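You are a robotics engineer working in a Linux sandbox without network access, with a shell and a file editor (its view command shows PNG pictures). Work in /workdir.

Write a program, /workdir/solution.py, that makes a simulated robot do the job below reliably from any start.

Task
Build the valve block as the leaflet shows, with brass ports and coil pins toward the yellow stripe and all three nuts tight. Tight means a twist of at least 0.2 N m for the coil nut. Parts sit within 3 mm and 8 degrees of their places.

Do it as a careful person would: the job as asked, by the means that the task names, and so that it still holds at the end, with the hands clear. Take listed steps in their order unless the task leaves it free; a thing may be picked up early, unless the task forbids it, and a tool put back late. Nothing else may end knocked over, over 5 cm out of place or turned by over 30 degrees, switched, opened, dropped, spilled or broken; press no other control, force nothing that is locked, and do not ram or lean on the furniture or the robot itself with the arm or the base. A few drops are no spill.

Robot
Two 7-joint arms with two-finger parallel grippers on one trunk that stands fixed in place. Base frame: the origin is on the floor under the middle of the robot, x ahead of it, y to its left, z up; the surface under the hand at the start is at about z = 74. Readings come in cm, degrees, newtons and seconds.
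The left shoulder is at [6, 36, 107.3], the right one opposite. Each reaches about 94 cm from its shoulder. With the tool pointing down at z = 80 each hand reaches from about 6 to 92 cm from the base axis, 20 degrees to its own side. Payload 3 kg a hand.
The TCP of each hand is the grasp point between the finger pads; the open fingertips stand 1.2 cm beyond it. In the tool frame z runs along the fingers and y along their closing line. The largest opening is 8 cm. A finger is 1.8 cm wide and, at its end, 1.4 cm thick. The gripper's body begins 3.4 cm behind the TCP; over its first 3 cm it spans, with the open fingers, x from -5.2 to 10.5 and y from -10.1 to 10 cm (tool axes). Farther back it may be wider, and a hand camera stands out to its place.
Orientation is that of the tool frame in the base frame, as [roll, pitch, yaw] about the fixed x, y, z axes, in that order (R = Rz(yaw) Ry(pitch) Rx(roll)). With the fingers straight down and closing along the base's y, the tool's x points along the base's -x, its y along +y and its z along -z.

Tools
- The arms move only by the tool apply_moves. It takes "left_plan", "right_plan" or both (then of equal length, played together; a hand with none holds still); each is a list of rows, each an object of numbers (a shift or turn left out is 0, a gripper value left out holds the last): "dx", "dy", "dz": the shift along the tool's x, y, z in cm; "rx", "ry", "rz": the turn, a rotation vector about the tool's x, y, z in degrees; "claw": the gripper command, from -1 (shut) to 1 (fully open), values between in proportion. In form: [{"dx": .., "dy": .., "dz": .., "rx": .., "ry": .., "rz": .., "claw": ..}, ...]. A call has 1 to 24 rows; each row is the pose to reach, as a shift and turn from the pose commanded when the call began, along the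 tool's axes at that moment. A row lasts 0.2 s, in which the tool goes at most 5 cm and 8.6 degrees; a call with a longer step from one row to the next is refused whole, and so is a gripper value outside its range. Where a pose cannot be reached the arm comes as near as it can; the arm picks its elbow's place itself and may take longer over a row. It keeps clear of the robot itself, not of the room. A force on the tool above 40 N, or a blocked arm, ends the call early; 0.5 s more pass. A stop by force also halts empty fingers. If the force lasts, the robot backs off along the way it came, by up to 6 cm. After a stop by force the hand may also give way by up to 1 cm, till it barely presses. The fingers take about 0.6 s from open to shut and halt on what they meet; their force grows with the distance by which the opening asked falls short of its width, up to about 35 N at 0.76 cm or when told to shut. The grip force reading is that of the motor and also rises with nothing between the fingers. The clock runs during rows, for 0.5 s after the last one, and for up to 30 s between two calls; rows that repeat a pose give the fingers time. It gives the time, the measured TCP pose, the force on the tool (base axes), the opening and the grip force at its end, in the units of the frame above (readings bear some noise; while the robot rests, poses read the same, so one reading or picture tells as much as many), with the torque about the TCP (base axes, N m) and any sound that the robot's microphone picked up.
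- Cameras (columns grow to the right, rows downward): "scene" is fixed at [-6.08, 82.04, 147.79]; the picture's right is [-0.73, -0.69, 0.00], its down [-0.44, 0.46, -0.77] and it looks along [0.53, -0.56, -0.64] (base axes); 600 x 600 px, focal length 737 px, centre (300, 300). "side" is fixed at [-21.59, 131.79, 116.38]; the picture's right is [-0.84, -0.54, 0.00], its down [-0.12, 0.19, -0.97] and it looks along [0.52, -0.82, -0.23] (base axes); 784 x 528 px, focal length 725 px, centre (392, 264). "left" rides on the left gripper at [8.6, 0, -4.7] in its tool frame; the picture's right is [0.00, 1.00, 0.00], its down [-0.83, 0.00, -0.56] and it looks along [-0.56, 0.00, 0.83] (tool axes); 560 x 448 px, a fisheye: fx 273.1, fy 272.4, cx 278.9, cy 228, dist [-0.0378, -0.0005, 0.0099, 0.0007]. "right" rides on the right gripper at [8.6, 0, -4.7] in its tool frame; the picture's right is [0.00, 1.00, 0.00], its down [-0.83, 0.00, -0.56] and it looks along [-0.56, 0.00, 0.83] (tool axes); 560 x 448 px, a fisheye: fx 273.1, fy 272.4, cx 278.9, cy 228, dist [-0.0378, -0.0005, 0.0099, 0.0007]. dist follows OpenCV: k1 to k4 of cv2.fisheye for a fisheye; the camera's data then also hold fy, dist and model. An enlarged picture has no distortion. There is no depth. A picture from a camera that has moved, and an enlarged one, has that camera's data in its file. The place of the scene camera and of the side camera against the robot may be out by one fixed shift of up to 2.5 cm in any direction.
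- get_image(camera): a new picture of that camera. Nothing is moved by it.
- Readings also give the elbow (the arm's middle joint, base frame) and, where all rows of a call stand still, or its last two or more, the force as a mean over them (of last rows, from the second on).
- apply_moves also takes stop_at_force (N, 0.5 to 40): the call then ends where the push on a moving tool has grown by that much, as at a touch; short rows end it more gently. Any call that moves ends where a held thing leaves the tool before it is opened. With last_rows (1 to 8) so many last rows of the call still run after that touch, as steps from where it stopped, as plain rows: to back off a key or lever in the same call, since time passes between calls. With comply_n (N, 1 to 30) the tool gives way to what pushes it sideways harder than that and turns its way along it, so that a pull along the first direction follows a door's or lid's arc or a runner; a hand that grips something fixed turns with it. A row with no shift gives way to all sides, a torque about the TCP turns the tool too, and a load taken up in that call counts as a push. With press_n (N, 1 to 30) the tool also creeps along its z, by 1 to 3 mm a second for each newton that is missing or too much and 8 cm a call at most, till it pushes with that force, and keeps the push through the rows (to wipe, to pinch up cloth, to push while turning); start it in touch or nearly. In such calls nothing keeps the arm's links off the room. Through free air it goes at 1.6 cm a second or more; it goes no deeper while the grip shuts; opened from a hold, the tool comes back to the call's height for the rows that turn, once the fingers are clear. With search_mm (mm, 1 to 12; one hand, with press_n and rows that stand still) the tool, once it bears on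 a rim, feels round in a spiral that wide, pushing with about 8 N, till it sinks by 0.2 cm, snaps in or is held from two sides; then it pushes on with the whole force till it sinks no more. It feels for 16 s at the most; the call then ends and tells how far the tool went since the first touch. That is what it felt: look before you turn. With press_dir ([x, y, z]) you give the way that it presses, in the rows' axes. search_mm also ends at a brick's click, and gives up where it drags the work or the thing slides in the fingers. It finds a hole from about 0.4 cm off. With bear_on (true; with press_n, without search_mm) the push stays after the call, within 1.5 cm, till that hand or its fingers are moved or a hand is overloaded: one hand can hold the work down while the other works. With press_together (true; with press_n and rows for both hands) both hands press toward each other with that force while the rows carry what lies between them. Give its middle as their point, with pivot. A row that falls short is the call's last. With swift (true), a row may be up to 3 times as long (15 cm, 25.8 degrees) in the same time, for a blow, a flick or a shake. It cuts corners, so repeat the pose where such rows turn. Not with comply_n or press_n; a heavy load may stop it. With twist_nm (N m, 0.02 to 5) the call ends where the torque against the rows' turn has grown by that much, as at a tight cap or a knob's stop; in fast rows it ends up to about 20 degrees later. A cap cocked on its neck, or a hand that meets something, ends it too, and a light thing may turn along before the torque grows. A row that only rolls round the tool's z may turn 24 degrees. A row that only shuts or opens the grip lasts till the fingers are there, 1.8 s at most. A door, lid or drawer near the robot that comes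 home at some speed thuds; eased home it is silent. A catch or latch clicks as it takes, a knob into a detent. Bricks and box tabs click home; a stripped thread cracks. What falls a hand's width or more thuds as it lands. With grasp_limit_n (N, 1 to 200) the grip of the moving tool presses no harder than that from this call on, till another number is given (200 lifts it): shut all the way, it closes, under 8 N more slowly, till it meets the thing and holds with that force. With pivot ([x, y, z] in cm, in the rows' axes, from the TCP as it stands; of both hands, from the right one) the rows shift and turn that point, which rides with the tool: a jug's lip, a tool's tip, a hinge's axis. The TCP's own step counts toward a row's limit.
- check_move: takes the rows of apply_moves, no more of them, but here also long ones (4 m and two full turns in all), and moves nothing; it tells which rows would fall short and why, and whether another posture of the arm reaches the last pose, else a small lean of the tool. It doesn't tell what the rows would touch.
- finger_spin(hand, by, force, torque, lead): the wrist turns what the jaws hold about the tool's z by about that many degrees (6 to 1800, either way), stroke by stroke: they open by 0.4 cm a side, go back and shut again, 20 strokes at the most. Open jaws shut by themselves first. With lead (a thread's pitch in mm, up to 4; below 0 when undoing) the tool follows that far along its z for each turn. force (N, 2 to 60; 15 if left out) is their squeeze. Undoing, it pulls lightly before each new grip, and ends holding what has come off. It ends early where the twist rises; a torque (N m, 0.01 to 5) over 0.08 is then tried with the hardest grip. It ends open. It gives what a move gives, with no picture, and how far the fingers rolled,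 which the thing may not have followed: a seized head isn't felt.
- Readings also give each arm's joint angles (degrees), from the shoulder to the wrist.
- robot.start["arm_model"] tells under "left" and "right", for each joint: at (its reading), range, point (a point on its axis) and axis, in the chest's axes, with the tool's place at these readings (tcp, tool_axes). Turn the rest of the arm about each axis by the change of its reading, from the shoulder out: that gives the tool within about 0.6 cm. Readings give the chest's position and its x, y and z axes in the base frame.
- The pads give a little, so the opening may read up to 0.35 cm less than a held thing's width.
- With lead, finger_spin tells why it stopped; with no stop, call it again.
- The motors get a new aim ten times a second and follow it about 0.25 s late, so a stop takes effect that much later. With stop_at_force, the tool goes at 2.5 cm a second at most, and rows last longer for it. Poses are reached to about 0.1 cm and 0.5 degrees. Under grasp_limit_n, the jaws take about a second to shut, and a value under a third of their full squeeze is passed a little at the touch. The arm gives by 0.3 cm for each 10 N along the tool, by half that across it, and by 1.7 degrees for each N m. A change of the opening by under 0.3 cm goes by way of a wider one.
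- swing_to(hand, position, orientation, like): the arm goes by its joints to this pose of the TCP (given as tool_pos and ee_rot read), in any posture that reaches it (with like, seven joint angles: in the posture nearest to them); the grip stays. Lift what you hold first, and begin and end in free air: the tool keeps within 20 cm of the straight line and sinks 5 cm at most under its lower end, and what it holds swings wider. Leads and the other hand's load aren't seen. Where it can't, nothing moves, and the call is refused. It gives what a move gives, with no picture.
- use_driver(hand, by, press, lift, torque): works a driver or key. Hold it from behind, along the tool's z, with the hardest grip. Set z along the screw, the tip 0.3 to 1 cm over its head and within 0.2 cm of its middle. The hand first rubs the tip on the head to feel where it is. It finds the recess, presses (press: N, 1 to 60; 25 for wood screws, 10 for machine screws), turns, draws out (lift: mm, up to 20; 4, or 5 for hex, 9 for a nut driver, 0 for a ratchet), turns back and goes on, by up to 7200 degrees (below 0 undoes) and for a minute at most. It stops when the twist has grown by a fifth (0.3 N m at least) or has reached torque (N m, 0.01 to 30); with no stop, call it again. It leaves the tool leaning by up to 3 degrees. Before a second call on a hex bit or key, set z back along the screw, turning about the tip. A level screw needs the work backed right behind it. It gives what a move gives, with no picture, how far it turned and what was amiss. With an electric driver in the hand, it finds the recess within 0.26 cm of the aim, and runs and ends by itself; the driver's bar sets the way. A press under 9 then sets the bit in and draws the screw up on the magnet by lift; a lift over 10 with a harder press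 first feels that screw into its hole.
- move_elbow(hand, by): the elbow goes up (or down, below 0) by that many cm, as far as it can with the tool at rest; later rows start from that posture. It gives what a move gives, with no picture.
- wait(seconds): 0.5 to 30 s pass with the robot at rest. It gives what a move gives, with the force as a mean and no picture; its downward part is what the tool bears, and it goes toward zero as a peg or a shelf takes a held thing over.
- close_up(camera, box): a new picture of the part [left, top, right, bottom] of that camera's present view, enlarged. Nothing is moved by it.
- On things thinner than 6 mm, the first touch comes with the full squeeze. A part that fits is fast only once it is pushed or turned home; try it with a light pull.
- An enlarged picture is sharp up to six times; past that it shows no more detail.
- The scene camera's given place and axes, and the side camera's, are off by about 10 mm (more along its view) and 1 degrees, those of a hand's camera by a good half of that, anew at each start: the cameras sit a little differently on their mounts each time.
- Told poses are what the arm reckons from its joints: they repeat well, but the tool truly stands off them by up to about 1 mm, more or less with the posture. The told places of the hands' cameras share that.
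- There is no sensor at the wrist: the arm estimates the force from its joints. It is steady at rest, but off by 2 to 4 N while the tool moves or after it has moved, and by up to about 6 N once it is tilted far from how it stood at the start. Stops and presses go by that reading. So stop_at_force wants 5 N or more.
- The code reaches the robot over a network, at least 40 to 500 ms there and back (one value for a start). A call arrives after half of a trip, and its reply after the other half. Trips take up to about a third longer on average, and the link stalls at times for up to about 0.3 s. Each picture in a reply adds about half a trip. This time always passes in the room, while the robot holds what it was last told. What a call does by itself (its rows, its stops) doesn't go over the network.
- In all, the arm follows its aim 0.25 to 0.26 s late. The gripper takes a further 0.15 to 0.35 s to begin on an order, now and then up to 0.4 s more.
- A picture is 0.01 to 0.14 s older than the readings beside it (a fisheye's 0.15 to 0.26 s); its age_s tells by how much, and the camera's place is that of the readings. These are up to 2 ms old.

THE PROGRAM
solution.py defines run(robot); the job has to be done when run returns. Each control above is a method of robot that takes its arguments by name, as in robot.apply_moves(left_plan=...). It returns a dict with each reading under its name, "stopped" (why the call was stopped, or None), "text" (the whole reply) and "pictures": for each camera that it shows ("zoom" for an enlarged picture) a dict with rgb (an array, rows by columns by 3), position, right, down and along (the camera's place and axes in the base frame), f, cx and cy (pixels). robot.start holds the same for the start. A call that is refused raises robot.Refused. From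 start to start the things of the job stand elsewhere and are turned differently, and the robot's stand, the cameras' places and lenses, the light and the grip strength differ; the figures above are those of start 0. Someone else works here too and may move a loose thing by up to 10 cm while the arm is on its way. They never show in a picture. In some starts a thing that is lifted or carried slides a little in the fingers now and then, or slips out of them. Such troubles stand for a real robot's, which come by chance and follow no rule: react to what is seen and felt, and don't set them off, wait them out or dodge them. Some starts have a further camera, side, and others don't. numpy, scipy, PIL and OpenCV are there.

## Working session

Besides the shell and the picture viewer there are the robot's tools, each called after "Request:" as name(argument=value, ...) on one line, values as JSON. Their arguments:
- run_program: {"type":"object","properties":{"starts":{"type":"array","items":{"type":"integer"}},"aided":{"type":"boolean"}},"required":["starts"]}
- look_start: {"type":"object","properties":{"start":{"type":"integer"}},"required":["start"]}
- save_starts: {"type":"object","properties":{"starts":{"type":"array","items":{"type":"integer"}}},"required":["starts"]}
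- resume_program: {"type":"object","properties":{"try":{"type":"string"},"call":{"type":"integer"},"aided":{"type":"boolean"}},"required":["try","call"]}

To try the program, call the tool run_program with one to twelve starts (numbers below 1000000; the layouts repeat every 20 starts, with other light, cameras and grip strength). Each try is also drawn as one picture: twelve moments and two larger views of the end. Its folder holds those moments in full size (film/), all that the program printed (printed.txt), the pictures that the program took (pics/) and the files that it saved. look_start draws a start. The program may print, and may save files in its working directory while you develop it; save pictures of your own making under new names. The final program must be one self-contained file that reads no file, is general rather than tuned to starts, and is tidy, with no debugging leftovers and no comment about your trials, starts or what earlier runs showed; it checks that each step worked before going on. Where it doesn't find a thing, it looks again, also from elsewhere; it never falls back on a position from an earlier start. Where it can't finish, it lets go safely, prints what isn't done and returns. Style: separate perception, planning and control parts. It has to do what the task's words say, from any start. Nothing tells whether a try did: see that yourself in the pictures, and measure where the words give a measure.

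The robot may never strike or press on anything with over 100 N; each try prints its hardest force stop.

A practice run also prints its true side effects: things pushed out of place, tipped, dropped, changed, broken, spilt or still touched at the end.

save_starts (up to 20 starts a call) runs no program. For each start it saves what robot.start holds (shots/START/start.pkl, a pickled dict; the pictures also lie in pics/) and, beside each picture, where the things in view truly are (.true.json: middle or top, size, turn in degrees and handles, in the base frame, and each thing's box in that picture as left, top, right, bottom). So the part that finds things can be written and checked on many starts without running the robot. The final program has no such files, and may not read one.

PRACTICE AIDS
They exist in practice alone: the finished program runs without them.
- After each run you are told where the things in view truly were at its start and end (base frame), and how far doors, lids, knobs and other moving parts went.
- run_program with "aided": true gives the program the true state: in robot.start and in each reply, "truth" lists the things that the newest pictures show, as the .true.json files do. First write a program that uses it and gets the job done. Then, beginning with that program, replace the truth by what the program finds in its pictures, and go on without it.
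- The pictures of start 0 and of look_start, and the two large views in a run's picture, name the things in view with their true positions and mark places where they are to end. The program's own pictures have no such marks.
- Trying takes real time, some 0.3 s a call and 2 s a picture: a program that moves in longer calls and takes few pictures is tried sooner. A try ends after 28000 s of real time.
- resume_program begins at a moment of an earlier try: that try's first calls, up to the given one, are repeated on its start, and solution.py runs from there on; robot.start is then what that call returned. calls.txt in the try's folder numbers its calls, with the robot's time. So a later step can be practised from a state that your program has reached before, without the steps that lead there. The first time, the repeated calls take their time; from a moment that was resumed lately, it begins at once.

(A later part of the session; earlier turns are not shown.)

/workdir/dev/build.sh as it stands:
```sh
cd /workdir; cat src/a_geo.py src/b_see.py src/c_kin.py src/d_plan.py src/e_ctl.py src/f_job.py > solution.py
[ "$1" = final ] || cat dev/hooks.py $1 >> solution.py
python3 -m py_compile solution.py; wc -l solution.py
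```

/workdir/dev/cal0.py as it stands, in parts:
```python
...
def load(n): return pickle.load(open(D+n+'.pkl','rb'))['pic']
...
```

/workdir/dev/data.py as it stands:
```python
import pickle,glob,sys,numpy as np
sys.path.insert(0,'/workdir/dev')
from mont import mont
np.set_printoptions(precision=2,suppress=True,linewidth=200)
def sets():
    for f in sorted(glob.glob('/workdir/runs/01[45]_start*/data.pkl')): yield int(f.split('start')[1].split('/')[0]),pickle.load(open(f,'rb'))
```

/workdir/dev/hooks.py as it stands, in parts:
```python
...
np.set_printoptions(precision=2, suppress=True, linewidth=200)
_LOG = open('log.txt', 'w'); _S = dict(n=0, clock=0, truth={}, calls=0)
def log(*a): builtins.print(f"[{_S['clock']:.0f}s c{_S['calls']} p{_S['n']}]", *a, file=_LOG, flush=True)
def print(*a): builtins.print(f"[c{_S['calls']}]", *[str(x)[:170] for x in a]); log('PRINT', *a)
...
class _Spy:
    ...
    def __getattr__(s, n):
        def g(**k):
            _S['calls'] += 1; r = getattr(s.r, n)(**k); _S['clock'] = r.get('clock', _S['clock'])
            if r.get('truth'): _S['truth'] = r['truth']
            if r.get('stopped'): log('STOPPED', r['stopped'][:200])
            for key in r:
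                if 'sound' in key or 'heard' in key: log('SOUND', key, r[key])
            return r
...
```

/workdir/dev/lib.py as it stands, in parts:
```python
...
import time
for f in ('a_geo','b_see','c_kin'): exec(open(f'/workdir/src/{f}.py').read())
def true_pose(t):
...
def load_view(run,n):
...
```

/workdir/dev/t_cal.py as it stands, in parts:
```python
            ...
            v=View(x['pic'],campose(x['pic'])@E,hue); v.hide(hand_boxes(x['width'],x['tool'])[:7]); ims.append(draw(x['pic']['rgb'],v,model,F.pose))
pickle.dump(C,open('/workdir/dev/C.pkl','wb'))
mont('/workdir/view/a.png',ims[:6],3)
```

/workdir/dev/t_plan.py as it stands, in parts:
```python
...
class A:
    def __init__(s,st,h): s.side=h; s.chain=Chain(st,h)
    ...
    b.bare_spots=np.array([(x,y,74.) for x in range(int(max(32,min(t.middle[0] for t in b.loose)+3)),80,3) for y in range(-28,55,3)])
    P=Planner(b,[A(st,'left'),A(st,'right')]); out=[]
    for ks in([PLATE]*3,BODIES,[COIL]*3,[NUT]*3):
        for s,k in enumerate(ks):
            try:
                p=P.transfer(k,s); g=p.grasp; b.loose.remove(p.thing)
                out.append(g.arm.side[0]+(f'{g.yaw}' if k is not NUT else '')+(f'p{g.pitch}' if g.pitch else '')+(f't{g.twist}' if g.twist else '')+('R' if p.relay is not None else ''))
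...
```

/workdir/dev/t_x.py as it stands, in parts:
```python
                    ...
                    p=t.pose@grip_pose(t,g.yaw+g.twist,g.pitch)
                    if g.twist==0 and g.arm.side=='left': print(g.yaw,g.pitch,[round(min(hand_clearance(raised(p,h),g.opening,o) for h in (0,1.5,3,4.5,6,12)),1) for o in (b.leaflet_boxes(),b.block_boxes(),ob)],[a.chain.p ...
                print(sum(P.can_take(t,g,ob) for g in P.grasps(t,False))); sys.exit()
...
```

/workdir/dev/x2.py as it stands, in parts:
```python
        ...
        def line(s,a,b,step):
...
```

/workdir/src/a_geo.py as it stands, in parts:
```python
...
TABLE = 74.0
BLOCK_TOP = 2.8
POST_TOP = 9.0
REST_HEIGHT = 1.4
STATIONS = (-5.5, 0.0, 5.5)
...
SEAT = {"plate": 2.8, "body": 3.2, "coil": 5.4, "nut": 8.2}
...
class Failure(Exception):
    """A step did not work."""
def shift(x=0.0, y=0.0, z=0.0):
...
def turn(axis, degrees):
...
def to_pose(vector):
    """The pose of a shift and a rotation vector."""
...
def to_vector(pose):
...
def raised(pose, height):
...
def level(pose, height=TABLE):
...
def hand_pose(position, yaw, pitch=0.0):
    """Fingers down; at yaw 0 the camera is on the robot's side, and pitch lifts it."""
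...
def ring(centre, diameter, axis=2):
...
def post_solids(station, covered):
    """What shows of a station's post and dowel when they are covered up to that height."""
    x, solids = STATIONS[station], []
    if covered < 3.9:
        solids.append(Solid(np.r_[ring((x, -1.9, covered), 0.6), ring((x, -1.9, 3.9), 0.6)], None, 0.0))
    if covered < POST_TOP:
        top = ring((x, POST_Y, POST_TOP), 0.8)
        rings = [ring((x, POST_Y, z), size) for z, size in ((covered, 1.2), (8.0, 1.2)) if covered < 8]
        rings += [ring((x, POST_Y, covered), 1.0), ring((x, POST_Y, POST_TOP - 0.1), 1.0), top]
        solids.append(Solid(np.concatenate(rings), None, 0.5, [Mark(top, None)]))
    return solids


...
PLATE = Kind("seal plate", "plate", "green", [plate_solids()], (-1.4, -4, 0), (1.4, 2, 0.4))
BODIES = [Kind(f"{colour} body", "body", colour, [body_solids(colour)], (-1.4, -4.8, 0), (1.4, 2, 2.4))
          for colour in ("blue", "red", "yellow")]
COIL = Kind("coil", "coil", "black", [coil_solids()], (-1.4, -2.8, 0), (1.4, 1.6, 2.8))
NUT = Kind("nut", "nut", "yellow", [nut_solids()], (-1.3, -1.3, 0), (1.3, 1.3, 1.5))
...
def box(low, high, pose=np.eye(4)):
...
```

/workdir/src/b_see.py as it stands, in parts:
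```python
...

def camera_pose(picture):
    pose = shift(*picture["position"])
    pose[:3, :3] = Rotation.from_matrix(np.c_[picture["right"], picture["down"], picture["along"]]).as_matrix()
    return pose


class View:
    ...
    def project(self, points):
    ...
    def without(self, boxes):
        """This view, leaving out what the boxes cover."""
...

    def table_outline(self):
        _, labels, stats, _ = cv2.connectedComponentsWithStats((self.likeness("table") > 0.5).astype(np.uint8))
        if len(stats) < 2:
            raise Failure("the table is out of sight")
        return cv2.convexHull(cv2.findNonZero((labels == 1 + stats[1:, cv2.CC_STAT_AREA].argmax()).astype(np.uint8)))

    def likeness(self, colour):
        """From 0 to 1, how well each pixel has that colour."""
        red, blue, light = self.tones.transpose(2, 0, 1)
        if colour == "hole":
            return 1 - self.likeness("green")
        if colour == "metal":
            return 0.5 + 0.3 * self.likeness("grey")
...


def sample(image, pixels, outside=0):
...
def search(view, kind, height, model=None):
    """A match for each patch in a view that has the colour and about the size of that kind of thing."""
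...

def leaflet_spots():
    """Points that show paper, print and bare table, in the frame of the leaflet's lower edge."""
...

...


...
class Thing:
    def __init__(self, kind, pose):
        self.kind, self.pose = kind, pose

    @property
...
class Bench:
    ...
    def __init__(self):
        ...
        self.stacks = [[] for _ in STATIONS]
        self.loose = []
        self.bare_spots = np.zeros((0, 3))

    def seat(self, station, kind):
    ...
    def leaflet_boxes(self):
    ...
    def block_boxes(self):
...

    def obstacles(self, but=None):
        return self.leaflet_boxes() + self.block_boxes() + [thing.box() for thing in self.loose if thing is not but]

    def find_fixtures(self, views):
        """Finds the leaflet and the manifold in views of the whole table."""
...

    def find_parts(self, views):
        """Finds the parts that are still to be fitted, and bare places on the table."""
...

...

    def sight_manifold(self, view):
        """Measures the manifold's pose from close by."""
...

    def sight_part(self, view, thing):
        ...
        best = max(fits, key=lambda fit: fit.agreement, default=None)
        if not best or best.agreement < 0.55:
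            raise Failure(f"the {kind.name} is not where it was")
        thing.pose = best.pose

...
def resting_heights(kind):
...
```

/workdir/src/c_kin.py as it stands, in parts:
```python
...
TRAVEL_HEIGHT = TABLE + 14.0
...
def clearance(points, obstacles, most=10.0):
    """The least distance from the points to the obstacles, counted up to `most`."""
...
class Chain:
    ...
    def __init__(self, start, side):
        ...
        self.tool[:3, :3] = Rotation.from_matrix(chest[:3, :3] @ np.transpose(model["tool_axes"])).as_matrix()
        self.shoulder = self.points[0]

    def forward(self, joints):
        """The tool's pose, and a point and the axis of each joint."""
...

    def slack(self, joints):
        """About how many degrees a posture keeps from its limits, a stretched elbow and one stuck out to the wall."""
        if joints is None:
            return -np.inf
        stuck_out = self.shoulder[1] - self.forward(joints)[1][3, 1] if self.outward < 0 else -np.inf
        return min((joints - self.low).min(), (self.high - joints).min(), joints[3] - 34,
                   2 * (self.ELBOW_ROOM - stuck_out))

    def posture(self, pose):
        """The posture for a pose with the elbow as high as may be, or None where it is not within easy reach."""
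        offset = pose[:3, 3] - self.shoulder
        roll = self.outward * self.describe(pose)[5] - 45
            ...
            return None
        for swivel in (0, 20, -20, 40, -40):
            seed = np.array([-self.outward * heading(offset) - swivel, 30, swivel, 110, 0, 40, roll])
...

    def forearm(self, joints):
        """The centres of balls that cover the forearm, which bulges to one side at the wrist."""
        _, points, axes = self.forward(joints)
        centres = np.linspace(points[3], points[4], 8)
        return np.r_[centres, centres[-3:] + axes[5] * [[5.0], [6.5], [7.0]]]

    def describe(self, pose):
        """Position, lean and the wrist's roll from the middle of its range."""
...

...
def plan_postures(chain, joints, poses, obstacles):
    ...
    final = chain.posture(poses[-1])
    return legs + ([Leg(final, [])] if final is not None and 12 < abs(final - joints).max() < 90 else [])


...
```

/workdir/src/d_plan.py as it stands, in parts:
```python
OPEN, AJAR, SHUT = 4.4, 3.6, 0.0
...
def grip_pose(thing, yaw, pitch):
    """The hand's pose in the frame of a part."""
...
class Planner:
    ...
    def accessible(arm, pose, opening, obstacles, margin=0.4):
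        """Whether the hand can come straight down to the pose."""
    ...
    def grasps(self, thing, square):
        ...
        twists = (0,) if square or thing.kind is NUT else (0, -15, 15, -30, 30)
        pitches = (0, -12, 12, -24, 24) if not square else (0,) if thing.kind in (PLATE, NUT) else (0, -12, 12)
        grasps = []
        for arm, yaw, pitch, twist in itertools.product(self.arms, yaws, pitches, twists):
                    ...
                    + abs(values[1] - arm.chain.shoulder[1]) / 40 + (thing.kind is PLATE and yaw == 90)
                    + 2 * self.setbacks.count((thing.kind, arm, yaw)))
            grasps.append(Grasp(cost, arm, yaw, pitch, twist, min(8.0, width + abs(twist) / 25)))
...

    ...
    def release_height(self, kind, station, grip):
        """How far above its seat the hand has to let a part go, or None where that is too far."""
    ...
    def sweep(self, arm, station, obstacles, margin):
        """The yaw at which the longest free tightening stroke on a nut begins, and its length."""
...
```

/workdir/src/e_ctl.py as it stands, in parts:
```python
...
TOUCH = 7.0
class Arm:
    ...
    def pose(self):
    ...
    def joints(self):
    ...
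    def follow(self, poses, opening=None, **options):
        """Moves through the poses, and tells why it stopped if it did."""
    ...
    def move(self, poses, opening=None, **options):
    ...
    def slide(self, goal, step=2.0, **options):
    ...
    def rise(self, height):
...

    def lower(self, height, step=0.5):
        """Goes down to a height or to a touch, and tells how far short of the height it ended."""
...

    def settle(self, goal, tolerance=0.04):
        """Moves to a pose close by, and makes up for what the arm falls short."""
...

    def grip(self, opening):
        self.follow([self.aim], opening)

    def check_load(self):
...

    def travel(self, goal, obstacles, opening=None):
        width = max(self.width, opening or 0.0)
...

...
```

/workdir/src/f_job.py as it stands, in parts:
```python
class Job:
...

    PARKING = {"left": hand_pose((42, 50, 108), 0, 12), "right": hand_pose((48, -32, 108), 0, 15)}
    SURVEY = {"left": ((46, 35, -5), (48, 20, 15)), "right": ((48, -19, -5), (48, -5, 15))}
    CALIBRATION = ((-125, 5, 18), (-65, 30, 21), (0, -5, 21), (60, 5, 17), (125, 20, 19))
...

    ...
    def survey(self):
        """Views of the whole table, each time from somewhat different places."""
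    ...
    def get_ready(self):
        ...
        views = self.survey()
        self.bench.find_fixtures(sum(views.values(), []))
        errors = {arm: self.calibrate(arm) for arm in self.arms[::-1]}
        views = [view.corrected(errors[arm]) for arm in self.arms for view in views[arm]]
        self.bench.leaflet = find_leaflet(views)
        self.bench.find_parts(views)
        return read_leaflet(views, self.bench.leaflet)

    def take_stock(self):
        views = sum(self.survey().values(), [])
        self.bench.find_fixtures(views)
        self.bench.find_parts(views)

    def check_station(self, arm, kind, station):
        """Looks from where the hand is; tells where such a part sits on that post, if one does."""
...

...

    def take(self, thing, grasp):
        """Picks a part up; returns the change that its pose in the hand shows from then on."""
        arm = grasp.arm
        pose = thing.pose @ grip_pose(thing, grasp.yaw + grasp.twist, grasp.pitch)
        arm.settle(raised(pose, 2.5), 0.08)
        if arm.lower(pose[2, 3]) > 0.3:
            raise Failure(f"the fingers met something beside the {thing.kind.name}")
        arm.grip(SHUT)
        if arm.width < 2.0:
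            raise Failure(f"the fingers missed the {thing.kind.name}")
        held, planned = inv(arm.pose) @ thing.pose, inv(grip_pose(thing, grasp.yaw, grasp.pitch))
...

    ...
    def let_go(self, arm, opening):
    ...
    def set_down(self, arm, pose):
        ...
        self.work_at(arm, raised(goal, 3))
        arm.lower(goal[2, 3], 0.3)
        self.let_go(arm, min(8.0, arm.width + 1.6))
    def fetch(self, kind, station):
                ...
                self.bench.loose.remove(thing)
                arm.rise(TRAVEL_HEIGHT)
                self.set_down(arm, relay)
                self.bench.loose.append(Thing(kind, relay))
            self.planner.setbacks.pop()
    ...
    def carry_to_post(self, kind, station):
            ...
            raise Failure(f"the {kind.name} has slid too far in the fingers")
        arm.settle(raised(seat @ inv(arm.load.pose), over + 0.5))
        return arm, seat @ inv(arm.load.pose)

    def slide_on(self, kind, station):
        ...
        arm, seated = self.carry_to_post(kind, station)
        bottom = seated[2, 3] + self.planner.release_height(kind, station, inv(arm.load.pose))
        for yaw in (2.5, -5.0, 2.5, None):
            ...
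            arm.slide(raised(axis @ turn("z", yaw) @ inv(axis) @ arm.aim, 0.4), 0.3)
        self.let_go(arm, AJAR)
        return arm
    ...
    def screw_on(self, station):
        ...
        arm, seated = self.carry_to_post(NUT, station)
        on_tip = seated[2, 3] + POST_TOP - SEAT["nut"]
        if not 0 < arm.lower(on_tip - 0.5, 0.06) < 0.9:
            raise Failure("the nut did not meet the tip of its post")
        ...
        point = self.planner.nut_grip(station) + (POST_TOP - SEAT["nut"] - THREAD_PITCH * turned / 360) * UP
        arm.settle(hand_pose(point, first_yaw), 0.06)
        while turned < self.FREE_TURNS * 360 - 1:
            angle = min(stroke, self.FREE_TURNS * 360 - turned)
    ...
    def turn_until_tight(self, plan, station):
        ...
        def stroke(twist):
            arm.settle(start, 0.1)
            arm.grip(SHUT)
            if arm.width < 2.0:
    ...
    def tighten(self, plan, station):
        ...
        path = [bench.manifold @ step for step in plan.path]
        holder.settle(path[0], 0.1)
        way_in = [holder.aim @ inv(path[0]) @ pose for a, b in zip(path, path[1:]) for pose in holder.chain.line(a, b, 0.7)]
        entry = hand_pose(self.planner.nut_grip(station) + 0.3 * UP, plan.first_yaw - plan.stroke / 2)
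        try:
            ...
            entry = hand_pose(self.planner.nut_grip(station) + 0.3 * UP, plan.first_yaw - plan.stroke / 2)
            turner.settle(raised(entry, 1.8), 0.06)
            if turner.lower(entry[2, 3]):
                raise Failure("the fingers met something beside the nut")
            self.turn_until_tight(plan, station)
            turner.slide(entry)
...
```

```bash
cd /workdir; cat > dev/ed.py <<'E'
def sub(f, old, new, n=1):
    p=f'/workdir/src/{f}.py' if '/' not in f else f; s=open(p).read(); assert s.count(old)>=1 and (n==0 or s.count(old)==n), (f, s.count(old), old[:60]); open(p,'w').write(s.replace(old,new))
def between(f, a, b, new):
    p=f'/workdir/src/{f}.py' if '/' not in f else f; s=open(p).read(); assert s.count(a)==1,(s.count(a),a); i=s.index(a); j=s.index(b,i+1) if b else len(s); open(p,'w').write(s[:i]+new+s[j:])
E
python3 - <<'E'
import sys; sys.path.insert(0,'/workdir/dev')
from ed import *
# ---- perception
sub('b_see','''    def __init__(self, kind, pose):
        self.kind, self.pose = kind, pose
''','''    def __init__(self, kind, pose, quality=1.0):
        self.kind, self.pose, self.quality = kind, pose, quality
''')
sub('b_see','''        self.loose = []
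        self.bare_spots = np.zeros((0, 3))
''','''        self.loose, self.walls, self.not_found = [], [], []
        self.bare_spots = np.zeros((0, 3))
''')
sub('b_see','''    def obstacles(self, but=None):
        return self.leaflet_boxes() + self.block_boxes() +''','''    def fixed_boxes(self):
        return self.leaflet_boxes() + self.walls

    def obstacles(self, but=None):
        return self.fixed_boxes() + self.block_boxes() +''')
between('b_see','    def find_parts(self, views):','    def sight_manifold','''    def find_parts(self, views, held=()):
        """Finds the parts that are neither fitted nor held, and bare places on the table."""
        self.loose, known = [], self.leaflet_boxes() + [item._replace(radius=0.3) for item in self.block_boxes()]
        rest, elsewhere = views, sum(self.stacks, list(held))
        for kind in (PLATE, *BODIES, COIL, NUT):
            wanted = (1 if kind in BODIES else len(STATIONS)) - elsewhere.count(kind)
            if wanted:
                rest = [view.without(known) for view in rest]
                found = self.candidates(rest, kind)[:wanted]
                self.loose += found
                known = [thing.box(0.2) for thing in found]
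        self.find_bare_spots(views)

    def candidates(self, views, kind):
        """What may be parts of a kind, the likeliest first. Those that a close look did not bear out count less."""
        things, found = [Thing(kind, match.pose, match.quality) for view in views
                         for match in search(view, kind, resting_heights(kind)[0])], []
        for thing in things:
            thing.quality -= 0.1 * sum(other.kind is kind and norm(other.middle - thing.middle) < 2.4
                                       for other in self.not_found)
        for thing in sorted(things, key=lambda thing: -thing.quality):
            if thing.quality > 0.33 and all(norm(thing.middle - other.middle) > 2.4 for other in found):
                found.append(thing)
        return found

    def find_walls(self, views):
        """Places the wall and its pillar, which stand by the table's near right corner."""
        grid, bare = table_map(views)
        right = grid[np.argmax(bare.sum(1) > 20), 0, 1]
        front = grid[0, np.argmax(bare[grid[:, 0, 1] < right + 40].sum(0) > 15), 0]
        corner = shift(front, right, TABLE)
        self.walls = [box((3, -40, 0), (80, -11.5, 90), corner), box((6, -40, 0), (16, -7.7, 90), corner)]

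    def find_bare_spots(self, views):
        grid, bare = table_map(views)
        for thing in self.loose:
            if thing.pose[2, 3] < TABLE + 0.5:
                bare |= norm(grid - thing.middle, axis=2) < norm(thing.box().half) + 1
        depth = cv2.distanceTransform(np.pad(bare, 1).astype(np.uint8), cv2.DIST_L2, 5)[1:-1, 1:-1]
        self.bare_spots = grid[::3, ::3][depth[::3, ::3] > 7]

''')
sub('b_see','''        if not best or best.agreement < 0.55:
''','''        if not best or best.agreement < 0.55:
            self.not_found.append(thing)
''')
sub('b_see','''def leaflet_spots():''','''def table_map(views):
    """A grid of points a cm apart at the table's height, and which of them show the bare table."""
    grid = np.dstack(np.broadcast_arrays(*np.meshgrid(np.arange(15.0, 90), np.arange(-60.0, 65)), TABLE))
    bare = np.max([sample(np.float32(view.likeness("table") * (view.hidden == 0)), view.project(grid))
                   for view in views], 0) > 0.5
    return grid, largest_patch(bare)


def leaflet_spots():''')
between('b_see','    def table_outline(self):','    def likeness','''    def table_outline(self):
        return cv2.convexHull(cv2.findNonZero(largest_patch(self.likeness("table") > 0.5).astype(np.uint8)))

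''')
sub('b_see','''def camera_pose(picture):''','''def largest_patch(mask):
    _, labels, stats, _ = cv2.connectedComponentsWithStats(cv2.morphologyEx(mask.astype(np.uint8), cv2.MORPH_OPEN, None))
    if len(stats) < 2:
        raise Failure("the table is out of sight")
    return labels == 1 + stats[1:, cv2.CC_STAT_AREA].argmax()


def camera_pose(picture):''')
# ---- kinematics
sub('c_kin','''        self.shoulder = self.points[0]
''','''        self.shoulder = self.points[0]
        self.walls = []
''')
between('c_kin','    def slack(self, joints):','    def posture','''    def slack(self, joints):
        """About how many degrees a posture keeps from its limits, a stretched elbow and the walls on the right."""
        if joints is None:
            return -np.inf
        room = np.inf
        if self.outward < 0:
            balls = self.forearm(joints)
            room = min(self.ELBOW_ROOM + balls[0, 1] - self.shoulder[1], clearance(balls, self.walls) - self.LINK_RADIUS)
        return min((joints - self.low).min(), (self.high - joints).min(), joints[3] - 34, 2.5 * room)

''')
sub('c_kin','for swivel in (0, 20, -20, 40, -40):','for swivel in (0, -15, 15, -30, 30, -50, 50):')
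between('c_kin','    def forearm(self, joints):','    def describe','''    def forearm(self, joints):
        """The centres of balls that cover the forearm, with the wide elbow and the bulge at the wrist."""
        _, points, axes = self.forward(joints)
        centres = np.linspace(points[3], points[4], 8)
        return np.r_[centres, centres[0] + axes[3] * [[-5.3], [5.3]], centres[-3:] + axes[5] * [[5.0], [6.5], [7.0]]]

''')
sub('c_kin','12 < abs(final - joints).max() < 90','20 < abs(final - joints).max() < 90')
# ---- planning
sub('d_plan','leaflet_boxes()','fixed_boxes()',0)
sub('d_plan','''        return (all(self.accessible(arm, pose @ turn("z", roll), AJAR, self.bench.fixed_boxes()) for roll in sweep)
                and''','''        return (arm.chain.describe(pose)[5] - sweep[-1] > -150
                and all(self.accessible(arm, pose @ turn("z", roll), AJAR, self.bench.fixed_boxes()) for roll in sweep)
                and''')
sub('d_plan','''                    + 2 * self.setbacks.count((thing.kind, arm, yaw)))''','''                    + 2 * self.setbacks.count((thing.kind, arm, yaw)) + 3 * (thing.quality < 0.5))''')
sub('d_plan','''        pitches = (0, -12, 12, -24, 24) if not square else (0,) if thing.kind in (PLATE, NUT) else (0, -12, 12)
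''','''        steepest = 24 if not square else 0 if thing.kind in (PLATE, NUT) else 18
        pitches = range(-steepest, steepest + 1, 6)
''')
E
cat > dev/t_w.py <<'E'
from lib import *
for run,ns in (('016',range(1,7)),('016',range(51,57))):
    vs=[load_view(run,n) for n in ns]; b=vs[0][1]; b.find_walls([v.without(d['other']) for v,_,d in vs]); print(b.walls[1].pose[:3,3]-(11,-23.85,45))
E
cd dev; python3 t_w.py; cat t_sur.py | head -30
python3 - <<'E'
import sys; sys.path.insert(0,'/workdir/dev')
from ed import *
sub('/workdir/dev/t_plan.py',"; out=[]\n","""; out=[]
    c=shift([34.5,24.5,45,44.5,26,43,42.5,29,34.5,27,27.5,47,30,45.5,34,37,35.5,35,33.5,39.5][n],[-38.5,-37,-37,-36.5,-36.5,-37,-41,-41,-36,-47,-46,-42.5,-46,-36.5,-36,-37.5,-36,-37,-47.5,-37][n],74)
    b.walls=[box((3, -40, 0), (80, -11.5, 90), c), box((6, -40, 0), (16, -7.7, 90), c)]
    for a in P.arms: a.chain.walls=b.walls
""")
E
(python3 t_plan.py 0 1 2 3 4 5 6 7 8 9 > /tmp/a.txt &  python3 t_plan.py 10 11 12 13 14 15 16 17 18 19 > /tmp/b.txt; wait); cat /tmp/a.txt /tmp/b.txt | cut -c1-170
```

```text
[ 24. -38.  74.]
[ 25. -37.  74.]
from lib import *
exec(open('/workdir/src/b_see.py').read().replace('    score, shown = votes[best]','    score, shown = votes[best]; print(round(score/shown,2),shown,end=" ")').replace('    return [BODIES[index]','    print(round(ranked[-1][0]-ranked[-2][0],2),len(hues),end="");return [BODIES[index]'))
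C=pickle.load(open('C.pkl','rb')); ims=[]
for s,d in sets():
    t0=time.time()
    X=[x for x in d['D'] if x['tag']=='wide']
    V=[View(x['pic'],campose(x['pic']),C[s,x['side']][1]).without(hand_boxes(x['width'],x['tool'])[:7]) for x in X]
    print(s,'hue diff',abs(np.array([table_tone(d['start']['pictures'][h]['rgb'])-C[s,h][1] for h in('left','right')])).max().round(3),end=' ')
    L=[true_pose(t)@shift(0,-9.65,0) for t in d['truth'] if t['name']=='leaflet']
    m=Match(0,0,find_leaflet(V)); o=read_leaflet(V,m.pose)
    print('  leaflet',round(m.quality,2),to_vector(inv(L[0])@m.pose)[[0,1,5]] if L else m.pose[:2,3],o and [k.colour for k in o],round(time.time()-t0,1))
    V3=[v.corrected(C[s,x['side']][0]) for v,x in zip(V,X)]; m=Match(0,0,find_leaflet(V3)); o=read_leaflet(V3,m.pose); print(to_vector(inv(L[0])@m.pose)[[0,1,5]] if L else m.pose[:2,3],o and [k.colour for k in o])
    LB=[box((-22,0,-.5),(22,1,30),m.pose@turn('x',-28))]
    V2=[View(x['pic'],campose(x['pic']),C[s,x['side']][1]).corrected(C[s,x['side']][0]).without(hand_boxes(x['width'],x['tool'])[:7]+LB) for x in X]
    V=[v.without(LB) for v in V]
    for kind,n,z in [(MANIFOLD,'valve manifold',74),(PLATE,'seal plate',75.4),*[(b,'valve body',74) for b in BODIES],(COIL,'solenoid coil',74),(NUT,'coil nut',74)]:
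        M=sorted([m for v in (V if kind is MANIFOLD else V2) for m in search(v,kind,z)],key=lambda m:-m.quality); K=[]
        for m in M:
            if all(norm(moved(m.pose,kind.middle)-moved(k.pose,kind.middle))>2.5 for k in K): K.append(m)
        T=[true_pose(t) for t in d['truth'] if t['name']==n]; out=[]
        N=3 if kind in(PLATE,COIL,NUT) else 1
        for m in K[:N+1]:
            e=min([to_vector(inv(t)@m.pose)[[0,1,5]] for t in T],key=lambda e:norm(e[:2]))
            out.append(f"{m.quality:.2f}:{norm(e[:2]):.1f}/{e[2]:.0f}" if norm(e[:2])<4 else f"{m.quality:.2f}@{m.pose[0,3]:.0f},{m.pose[1,3]:.0f}")
        print('  ',kind.name,*out,end=';')
        V2=[v.without([box((-10,-3.4,0),(10.6,3.4,2.9),m.pose) if kind is MANIFOLD else box((-3.2,-4,-1.4),(3.2,2,.4),m.pose) if kind is PLATE else box(kind.low-.2,kind.high+.2,m.pose) for m in K[:N]]) for v in V2]
    print(round(time.time()-t0,1))
0 l270 l90 l90 l90 l270 r270 l90 r270 r270 r r r [l80 lean30 x6] [r100 lean55 x9] [l70 lean45 x-7] 1 21 [  47.    8. -176.] [66. 18.]
1 l90 l270 l90 l90 l270 l270 r270 r270 r270 l r l [l90 lean60 x6] [l80 lean45 x9] [r70 lean25 x-7] 1 22 [ 42.  19. -39.] [69. 22.]
2 l90 l90 l90 l270 l90 l270p12t15R r90 l270 r270p-24t-30R r l l [r30 lean60 x6] [l40 lean35 x-8] [l70 lean60 x-6] 2 14 [60. 24. 12.] [77. 27.]
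3 l270 l270 l270 l270 l270 l270 l90 r270 l90 l r r [l70 lean60 x6] [r70 lean25 x8] [r40 lean60 x-6] 1 11 [  59.   22. -171.] [74. 23.]
4 r270 r270 l270p-6R r90 l270 l270 r270 r270 r90 l l l [r80 lean30 x6] [r100 lean55 x9] [l70 lean30 x-6] 2 23 [48.  7. 70.] [71. 13.]
5 l270 l270 l90 l270 l270 l270 r90 r90 l270p6 r l l [l90 lean60 x6] [l70 lean45 x9] [r80 lean60 x-6] 1 22 [ 54.   9. -46.] [79. 17.]
6 l90 l270 l90 l90p-6 l270 l90 r90 r270 l90p-18 l l r [l90 lean60 x6] [l70 lean25 x7] [r80 lean30 x-6] 1 5 [ 53.  10. -90.] [72. 10.]
7 l270 l270 l90 l90 l270 l270 r270 r270 r270 r l r [l90 lean60 x6] [l70 lean45 x9] [l70 lean60 x-6] 0 20 [ 41.  10. -16.] [75. 20.]
8 l90 l90 l90p6R l270 l270 l270 r90 r90 r270 l l r [r70 lean25 x7] [r70 lean25 x8] [l70 lean60 x-6] 1 9 [ 60.   8. 161.] [81. 17.]
9 r270 r270 r270 l270 l270 l270 r90 r270 r90 r r r [l90 lean60 x6] [l100 lean55 x9] [r80 lean30 x-6] 1 17 [ 49.  -6. -99.] [69. -9.]
10 l270 l270 l270 l270 l90 l270p6 r270 l270 r270p6 r l l [l70 lean30 x6] [l80 lean25 x8] [r80 lean30 x-6] 1 5 [  40.   -4. -134.] [68. 12.]
11 l270 l270 l270 l270 l270 l90t-30R l90 l270 r270p12 r r l [l90 lean60 x6] [l70 lean25 x8] [r80 lean30 x-6] 1 6 [ 48.   2. -96.] [69. 21.]
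12 l270 l270 l270 l270 r270 r270 r270 r270 r270 r r l [r70 lean30 x6] [l60 lean25 x-8] [l80 lean30 x-6] 2 15 [53.  0. 26.] [73.  4.]
13 l270 l270 l270 l90 l90 l270 r90 l90p-6 l0R l r l [r70 lean30 x6] [r100 lean45 x9] [l70 lean30 x-6] 1 19 [62.  8. 93.] [90. 13.]
14 l90 l90 r270 l270 l270 l90 r90 l270 l270p-6t30R r r l [r70 lean25 x9] [r70 lean35 x7] [l70 lean35 x-8] 1 20 [ 56.  20. 166.] [79.  5.]
15 r270 r270 l90p6R l90 l270 l270 r270 r90 r90 r l l [r80 lean30 x6] [r100 lean55 x9] [l80 lean60 x-6] 1 23 [ 51.  12. 147.] [67. 13.]
16 l90 l270 l270 l90 l270 l270 r90 l90 r270 r r r [l90 lean60 x6] [l70 lean25 x8] [r70 lean30 x-6] 1 8 [ 45.  10. -57.] [81. 19.]
17 l270 l270 l270 l90 l270p-12t-15R l270p-6 r90 r90 l90p6t-30R l l r [l80 lean30 x6] [l70 lean25 x8] [r80 lean30 x-6] 1 6 [ 59.  17. -91.] [80. 15.]
18 r90 r90 l270p-18R r90 l270 l270 r90 r90 r270p-6t15R r r l [r50 lean60 x6] [l60 lean25 x-9] [l80 lean30 x-6] 2 13 [51.  4. 16.] [66. 16.]
19 l270 l270 l270 l270 l270 l270 r90 r90 l270 r r r [r90 lean60 x6] [l60 lean25 x-9] [l80 lean30 x-6] 1 16 [49. 20. 31.] [74. 20.]
```

```bash
cd /workdir; python3 - <<'E'
import sys; sys.path.insert(0,'/workdir/dev')
from ed import *
between('e_ctl','    def lower(self, height','    def grip(self','''    def lower(self, goal, step=0.5, gain=0.7):
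        """Goes down to a pose or to a touch, making up for how far the arm has strayed; tells how far short it ended."""
        stray = to_vector(inv(self.pose) @ level(goal, self.pose[2, 3]))
        start = self.aim @ to_pose(gain * stray)
        poses = self.chain.line(start, raised(start, goal[2, 3] - self.pose[2, 3]), step)
        stopped = self.follow(poses, stop_at_force=TOUCH)
        self.check_load()
        return self.pose[2, 3] - goal[2, 3] if stopped else 0.0

    def line_up(self, goal, first, second):
        """Comes down over a pose by way of two heights, so that the arm strays no more from the second on."""
        self.slide(raised(goal, first), 1.0)
        if self.lower(raised(goal, second), gain=1.0) > 0.3:
            raise Failure(f"the {self.side} hand met something on its way down")

    def stir(self, radius):
        """Goes once round a small level circle."""
        self.move([shift(*point) @ self.aim for point in ring((0, 0, 0), 2 * radius)[::3]] + [self.aim] * 2)

''')
between('f_job','    def take_stock(self):','    def check_station','''    def take_stock(self):
        views = sum(self.survey().values(), [])
        self.bench.find_fixtures(views)
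        self.bench.find_parts(views, [arm.load.kind for arm in self.arms if arm.load])

''')
sub('f_job','''        self.bench.find_fixtures(sum(views.values(), []))
''','''        self.bench.find_fixtures(sum(views.values(), []))
        self.bench.find_walls(sum(views.values(), []))
        for arm in self.arms:
            arm.chain.walls = self.bench.walls
''')
sub('f_job','hand_pose((48, -32, 108), 0, 15)','hand_pose((48, -29, 108), 0, 15)')
sub('f_job','(48, -19, -5), (48, -5, 15)','(48, -17, -5), (48, -5, 15)')
between('f_job','    def take(self, thing, grasp):','        arm.grip(SHUT)\n        if arm.width < 2.0:\n            raise Failure(f"the fingers missed','''    def take(self, thing, grasp):
        """Comes down on a part from just above it and grips it."""
        arm = grasp.arm
        pose = thing.pose @ grip_pose(thing, grasp.yaw + grasp.twist, grasp.pitch)
        arm.slide(raised(pose, 2.7), 1.0)
        if arm.lower(pose, gain=1.0) > 0.3:
            raise Failure(f"the fingers met something beside the {thing.kind.name}")
''')
sub('f_job','arm.lower(goal[2, 3], 0.3)','arm.lower(goal, 0.3)')
sub('f_job','''        arm.settle(raised(seat @ inv(arm.load.pose), over + 0.5))
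''','''        arm.line_up(seat @ inv(arm.load.pose), over + 1.1, over + 0.4)
''')
between('f_job','        bottom = seated[2, 3] +','        self.let_go(arm, AJAR)','''        bottom = raised(seated, self.planner.release_height(kind, station, inv(arm.load.pose)))
        axis = self.bench.seat(station, kind)
        if arm.lower(raised(seated, POST_SHOULDER + 0.35 - SEAT[kind.layer]), 0.2) > 0.3:
            raise Failure(f"the {kind.name} missed the tip of its post")
        arm.stir(0.18)
        for yaw in (0, 2.5, -2.5, None):
            if arm.lower(bottom, 0.3, gain=0.5) < 0.25:
                break
            if yaw is None:
                raise Failure(f"the {kind.name} caught on its way down the post")
            bottom = level(axis @ turn("z", yaw) @ inv(axis) @ seated, bottom[2, 3])
            arm.slide(level(bottom, arm.pose[2, 3] + 0.4), 0.3)
            arm.stir(0.2)
''')
sub('a_geo','POST_TOP = 9.0\n','POST_SHOULDER, POST_TOP = 8.0, 9.0\n')
sub('a_geo','((covered, 1.2), (8.0, 1.2)) if covered < 8]','((covered, 1.2), (POST_SHOULDER, 1.2))\n                 if covered < POST_SHOULDER]')
sub('f_job','''        on_tip = seated[2, 3] + POST_TOP - SEAT["nut"]
        if not 0 < arm.lower(on_tip - 0.5, 0.06) < 0.9:''','''        if not 0 < arm.lower(raised(seated, POST_TOP - SEAT["nut"] - 0.5), 0.06) < 0.9:''')
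sub('f_job','''        arm.settle(hand_pose(point, first_yaw), 0.06)
''','''        arm.slide(hand_pose(point, first_yaw))
''')
sub('f_job','''            arm.settle(start, 0.1)
''','''            arm.slide(start)
''')
sub('f_job','''        holder.settle(path[0], 0.1)
        way_in = [holder.aim @ inv(path[0]) @ pose for a, b in zip(path, path[1:]) for pose in holder.chain.line(a, b, 0.7)]
''','''        way_in = [pose for a, b in zip(path, path[1:]) for pose in holder.chain.line(a, b, 0.7)]
''')
sub('f_job','''            turner.settle(raised(entry, 1.8), 0.06)
            if turner.lower(entry[2, 3]):
                raise Failure("the fingers met something beside the nut")
''','''            turner.line_up(entry, 2.0, 0.0)
''')
sub('f_job','''            arm.rise(TRAVEL_HEIGHT)
        self.take_stock()''','''            arm.rise(TRAVEL_HEIGHT)
            arm.lift_elbow()
        self.take_stock()''')
sub('e_ctl','''    def travel(self, goal''','''    def lift_elbow(self):
        self.readings.update(self.robot.move_elbow(hand=self.side, by=30))

    def travel(self, goal''')
sub('/workdir/dev/hooks.py','''            if r.get('stopped'): log('STOPPED', r['stopped'][:200])
''','''            if r.get('stopped'): log('STOPPED', r['stopped'][:130], *([r['left_joint angles'], r['right_joint angles'], r['right_elbow']] if 'asked' not in r['stopped'] else []))
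            _CL.write(f"{_S['calls']} {n} {str({a: (len(b), b[-1]) if a.endswith('plan') else b for a, b in k.items()})} " + ' | '.join(l for l in r.get('text', '').split(chr(10)) if not l.startswith(('chest', 'truth')) and len(l) < 400) + chr(10)); _CL.flush()
''')
sub('/workdir/dev/hooks.py',"_LOG = open('log.txt', 'w');","_LOG = open('log.txt', 'w'); _CL = open('full.txt', 'w');")
E
sh dev/build.sh
```

```text
1761 solution.py
```

Request:
run_program(starts=[22,26,33,35], aided=true)

```text
start 22: the program ran to its end; ended at 1425 s after 695 calls; force stops 0; side effects: none; picture: runs/019_start22/film.png
truly, at the start (base frame, cm): valve manifold middle [60.4, 23.8, 78.5], turned 12.0 degrees; seal plate middle [51.0, 47.7, 75.6], turned -112.0 degrees; valve body middle [47.6, 58.4, 75.2], turned 103.0 degrees; solenoid coil middle [83.4, -1.6, 75.4], turned 177.0 degrees; seal plate middle [48.7, 41.9, 75.6], turned -112.0 degrees; valve body middle [39.2, 39.6, 75.2], turned 174.0 degrees; solenoid coil middle [74.3, -1.5, 75.4], turned 82.0 degrees; seal plate middle [46.3, 36.2, 75.6], turned -112.0 degrees; valve body middle [62.8, 36.4, 75.2], turned 106.0 degrees; solenoid coil middle [47.1, -25.0, 75.4], turned -43.0 degrees; coil nut middle [51.6, 1.9, 74.7], turned 68.0 degrees; coil nut middle [39.7, -5.3, 74.7], turned -178.0 degrees; coil nut middle [43.7, 0.1, 74.7], turned 137.0 degrees; seal rest middle [48.7, 41.9, 74.7], turned -112.0 degrees; leaflet middle [86.7, 26.9, 87.3], turned -91.0 degrees
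truly, at the end (base frame, cm): valve manifold middle [60.4, 24.2, 78.5], turned 11.0 degrees; seal plate middle [65.2, 25.1, 77.0], turned 10.0 degrees; valve body middle [54.5, 22.7, 78.4], turned 11.0 degrees; solenoid coil middle [65.2, 25.5, 80.8], turned 10.0 degrees; seal plate middle [59.8, 24.1, 77.0], turned 10.0 degrees; valve body middle [59.9, 23.7, 78.4], turned 12.0 degrees; solenoid coil middle [59.7, 24.5, 80.8], turned 9.0 degrees; seal plate middle [54.4, 23.1, 77.0], turned 11.0 degrees; valve body middle [65.3, 24.7, 78.4], turned 10.0 degrees; solenoid coil middle [54.4, 23.5, 80.8], turned 11.0 degrees; coil nut middle [59.7, 25.1, 83.1], turned 92.0 degrees; coil nut middle [54.3, 24.1, 83.1], turned -124.0 degrees; coil nut middle [65.1, 26.1, 82.9], turned 96.0 degrees; seal rest middle [48.7, 41.9, 74.7], turned -112.0 degrees; blue plug middle [44.0, 69.5, 74.7], turned -90.0 degrees; blue plug middle [44.0, 75.5, 74.7], turned -90.0 degrees
[c53] Station 1: the seal plate has slid too far in the fingers.
[c90] Station 1: the fingers missed the seal plate.
[c220] Station 2: the manifold is not where it was.
[c250] Station 2: the manifold is not where it was.
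[c288] Station 2: the red body has slid too far in the fingers.
[c312] Station 2: the manifold is not where it was.
[c624] Tightening nut 2: no clear way for the arm.
[c636] Tightening nut 3: the manifold is not where it was.
END [4, 4, 4] {2} 2111s real

start 26: the program ran to its end; ended at 1305 s after 634 calls; force stops 0; side effects: none; picture: runs/019_start26/film.png
truly, at the start (base frame, cm): valve manifold middle [53.0, 9.4, 78.5], turned -90.0 degrees; seal plate middle [48.4, 44.2, 75.6], turned -112.0 degrees; valve body middle [52.6, 24.8, 75.2], turned 125.0 degrees; solenoid coil middle [60.1, 17.6, 75.4], turned 96.0 degrees; seal plate middle [46.1, 38.4, 75.6], turned -112.0 degrees; valve body middle [62.4, 31.1, 75.2], turned 58.0 degrees; solenoid coil middle [44.8, -18.5, 75.4], turned -112.0 degrees; seal plate middle [43.8, 32.7, 75.6], turned -112.0 degrees; valve body middle [38.1, 23.3, 75.2], turned 120.0 degrees; solenoid coil middle [55.8, -5.0, 75.4], turned -113.0 degrees; coil nut middle [42.3, -4.0, 74.7], turned -73.0 degrees; coil nut middle [44.6, 14.4, 74.7], turned 164.0 degrees; coil nut middle [40.6, 8.3, 74.7], turned -163.0 degrees; seal rest middle [46.1, 38.4, 74.7], turned -112.0 degrees; leaflet middle [81.7, 11.5, 87.3], turned -81.0 degrees
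truly, at the end (base frame, cm): valve manifold middle [53.1, 9.2, 78.5], turned -92.0 degrees; seal plate middle [52.9, 4.3, 77.0], turned -92.0 degrees; valve body middle [52.9, 15.3, 78.4], turned -92.0 degrees; solenoid coil middle [53.3, 4.3, 80.8], turned -93.0 degrees; seal plate middle [53.3, 15.3, 77.0], turned -92.0 degrees; valve body middle [52.7, 9.8, 78.4], turned -92.0 degrees; solenoid coil middle [53.7, 15.3, 80.8], turned -91.0 degrees; seal plate middle [53.1, 9.8, 77.0], turned -93.0 degrees; valve body middle [52.5, 4.3, 78.4], turned -93.0 degrees; solenoid coil middle [53.4, 9.8, 80.8], turned -91.0 degrees; coil nut middle [54.3, 15.3, 83.1], turned -136.0 degrees; coil nut middle [53.9, 4.3, 82.9], turned 30.0 degrees; coil nut middle [54.1, 9.8, 82.9], turned 58.0 degrees; seal rest middle [46.1, 38.4, 74.7], turned -112.0 degrees; blue plug middle [39.1, 64.5, 74.7], turned -90.0 degrees; blue air hose middle [51.0, 67.5, 74.3]
[c98] Station 2: the seal plate is not on its seat.
[c185] Station 2: the manifold is not where it was.
[c281] Station 3: the coil is not where it was.
[c482] Tightening nut 1: the manifold is not where it was.
[c498] Tightening nut 1: the manifold is not where it was.
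[c513] Tightening nut 1: the manifold is not where it was.
[c525] Tightening nut 1: the manifold is not where it was.
END [4, 4, 4] {1, 2} 2076s real

start 33: the program ran to its end; ended at 536 s after 200 calls; force stops 0; side effects: none; picture: runs/019_start33/film.png
truly, at the start (base frame, cm): valve manifold middle [62.0, 8.5, 78.5], turned 93.0 degrees; seal plate middle [53.5, 47.7, 75.6], turned -85.0 degrees; valve body middle [69.2, 24.5, 75.2], turned -59.0 degrees; solenoid coil middle [77.8, 2.5, 75.4], turned -111.0 degrees; seal plate middle [54.1, 41.6, 75.6], turned -85.0 degrees; valve body middle [77.8, 35.8, 75.2], turned -109.0 degrees; solenoid coil middle [56.2, -21.6, 75.4], turned -16.0 degrees; seal plate middle [54.7, 35.4, 75.6], turned -85.0 degrees; valve body middle [79.3, 12.9, 75.2], turned 85.0 degrees; solenoid coil middle [50.1, 6.5, 75.4], turned -2.0 degrees; coil nut middle [68.5, 33.0, 74.7], turned -145.0 degrees; coil nut middle [78.8, -15.3, 74.7], turned 18.0 degrees; coil nut middle [71.3, -1.9, 74.7], turned 171.0 degrees; seal rest middle [54.1, 41.6, 74.7], turned -85.0 degrees
truly, at the end (base frame, cm): valve manifold middle [61.9, 8.4, 78.5], turned 93.0 degrees; seal plate middle [53.5, 47.7, 75.6], turned -85.0 degrees; valve body middle [69.2, 24.5, 75.2], turned -59.0 degrees; solenoid coil middle [77.8, 2.5, 75.4], turned -111.0 degrees; seal plate middle [54.1, 41.6, 75.6], turned -85.0 degrees; valve body middle [77.8, 35.8, 75.2], turned -109.0 degrees; solenoid coil middle [56.2, -21.6, 75.4], turned -16.0 degrees; seal plate middle [62.2, 2.3, 77.0], turned 95.0 degrees; valve body middle [79.3, 12.9, 75.2], turned 85.0 degrees; solenoid coil middle [50.1, 6.5, 75.4], turned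 -2.0 degrees; coil nut middle [68.5, 33.0, 74.7], turned -145.0 degrees; coil nut middle [78.8, -15.3, 74.7], turned 18.0 degrees; coil nut middle [71.3, -1.9, 74.7], turned 171.0 degrees; seal rest middle [54.1, 41.6, 74.7], turned -85.0 degrees; blue plug middle [54.1, 69.5, 74.7], turned -90.0 degrees; blue plug middle [54.1, 75.5, 74.7], turned -90.0 degrees
[c65] Station 1: the seal plate is not on its seat.
[c87] Station 1: the seal plate is not on its seat.
[c109] Station 1: the seal plate is not on its seat.
[c132] Station 1: the seal plate is not on its seat.
[c155] Station 1: the seal plate is not on its seat.
[c175] Station 1: the seal plate is not on its seat.
[c198] Station 1: the seal plate is not on its seat.
[c198] Giving up: the seal plate could not be fitted on station 1.
END [0, 0, 0] set() 713s real

start 35: the program ran to its end; ended at 1402 s after 662 calls; force stops 0; side effects: none; picture: runs/019_start35/film.png
truly, at the start (base frame, cm): valve manifold middle [50.2, 12.7, 78.5], turned 147.0 degrees; seal plate middle [37.7, 43.7, 75.6], turned -100.0 degrees; valve body middle [31.2, 56.9, 75.2], turned -28.0 degrees; solenoid coil middle [61.6, -24.3, 75.4], turned -171.0 degrees; seal plate middle [36.6, 37.6, 75.6], turned -100.0 degrees; valve body middle [52.2, 52.7, 75.2], turned 60.0 degrees; solenoid coil middle [36.6, -5.4, 75.4], turned 73.0 degrees; seal plate middle [35.5, 31.5, 75.6], turned -100.0 degrees; valve body middle [54.6, 42.2, 75.2], turned 88.0 degrees; solenoid coil middle [57.6, -14.7, 75.4], turned -48.0 degrees; coil nut middle [37.0, -13.3, 74.7], turned 53.0 degrees; coil nut middle [35.2, 13.4, 74.7], turned -170.0 degrees; coil nut middle [60.6, -3.3, 74.7], turned 89.0 degrees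; leaflet middle [76.3, 14.0, 87.3], turned -85.0 degrees; seal rest middle [36.6, 37.6, 74.7], turned -100.0 degrees
truly, at the end (base frame, cm): valve manifold middle [50.4, 12.4, 78.5], turned 145.0 degrees; seal plate middle [46.3, 15.2, 77.0], turned 143.0 degrees; valve body middle [55.6, 9.3, 78.4], turned 144.0 degrees; solenoid coil middle [46.1, 14.8, 80.8], turned 143.0 degrees; seal plate middle [50.9, 12.1, 77.0], turned 145.0 degrees; valve body middle [51.1, 12.4, 78.4], turned 145.0 degrees; solenoid coil middle [50.6, 11.7, 80.8], turned 143.0 degrees; seal plate middle [55.3, 9.0, 77.0], turned 145.0 degrees; valve body middle [46.6, 15.5, 78.4], turned 144.0 degrees; solenoid coil middle [55.2, 8.6, 80.8], turned 144.0 degrees; coil nut middle [54.8, 8.1, 82.9], turned 148.0 degrees; coil nut middle [50.3, 11.2, 82.9], turned -66.0 degrees; coil nut middle [45.8, 14.4, 82.9], turned -175.0 degrees; seal rest middle [36.6, 37.6, 74.7], turned -100.0 degrees; blue plug middle [34.1, 69.5, 74.7], turned -90.0 degrees; blue air hose middle [46.0, 72.5, 74.3]
[c69] Station 1: the seal plate is not on its seat.
[c106] Station 2: the right arm stopped: it fell short.
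[c306] Station 3: the coil is not where it was.
[c501] Tightening nut 1: no clear way for the arm.
END [4, 4, 4] {0, 1, 2} 2291s real
```

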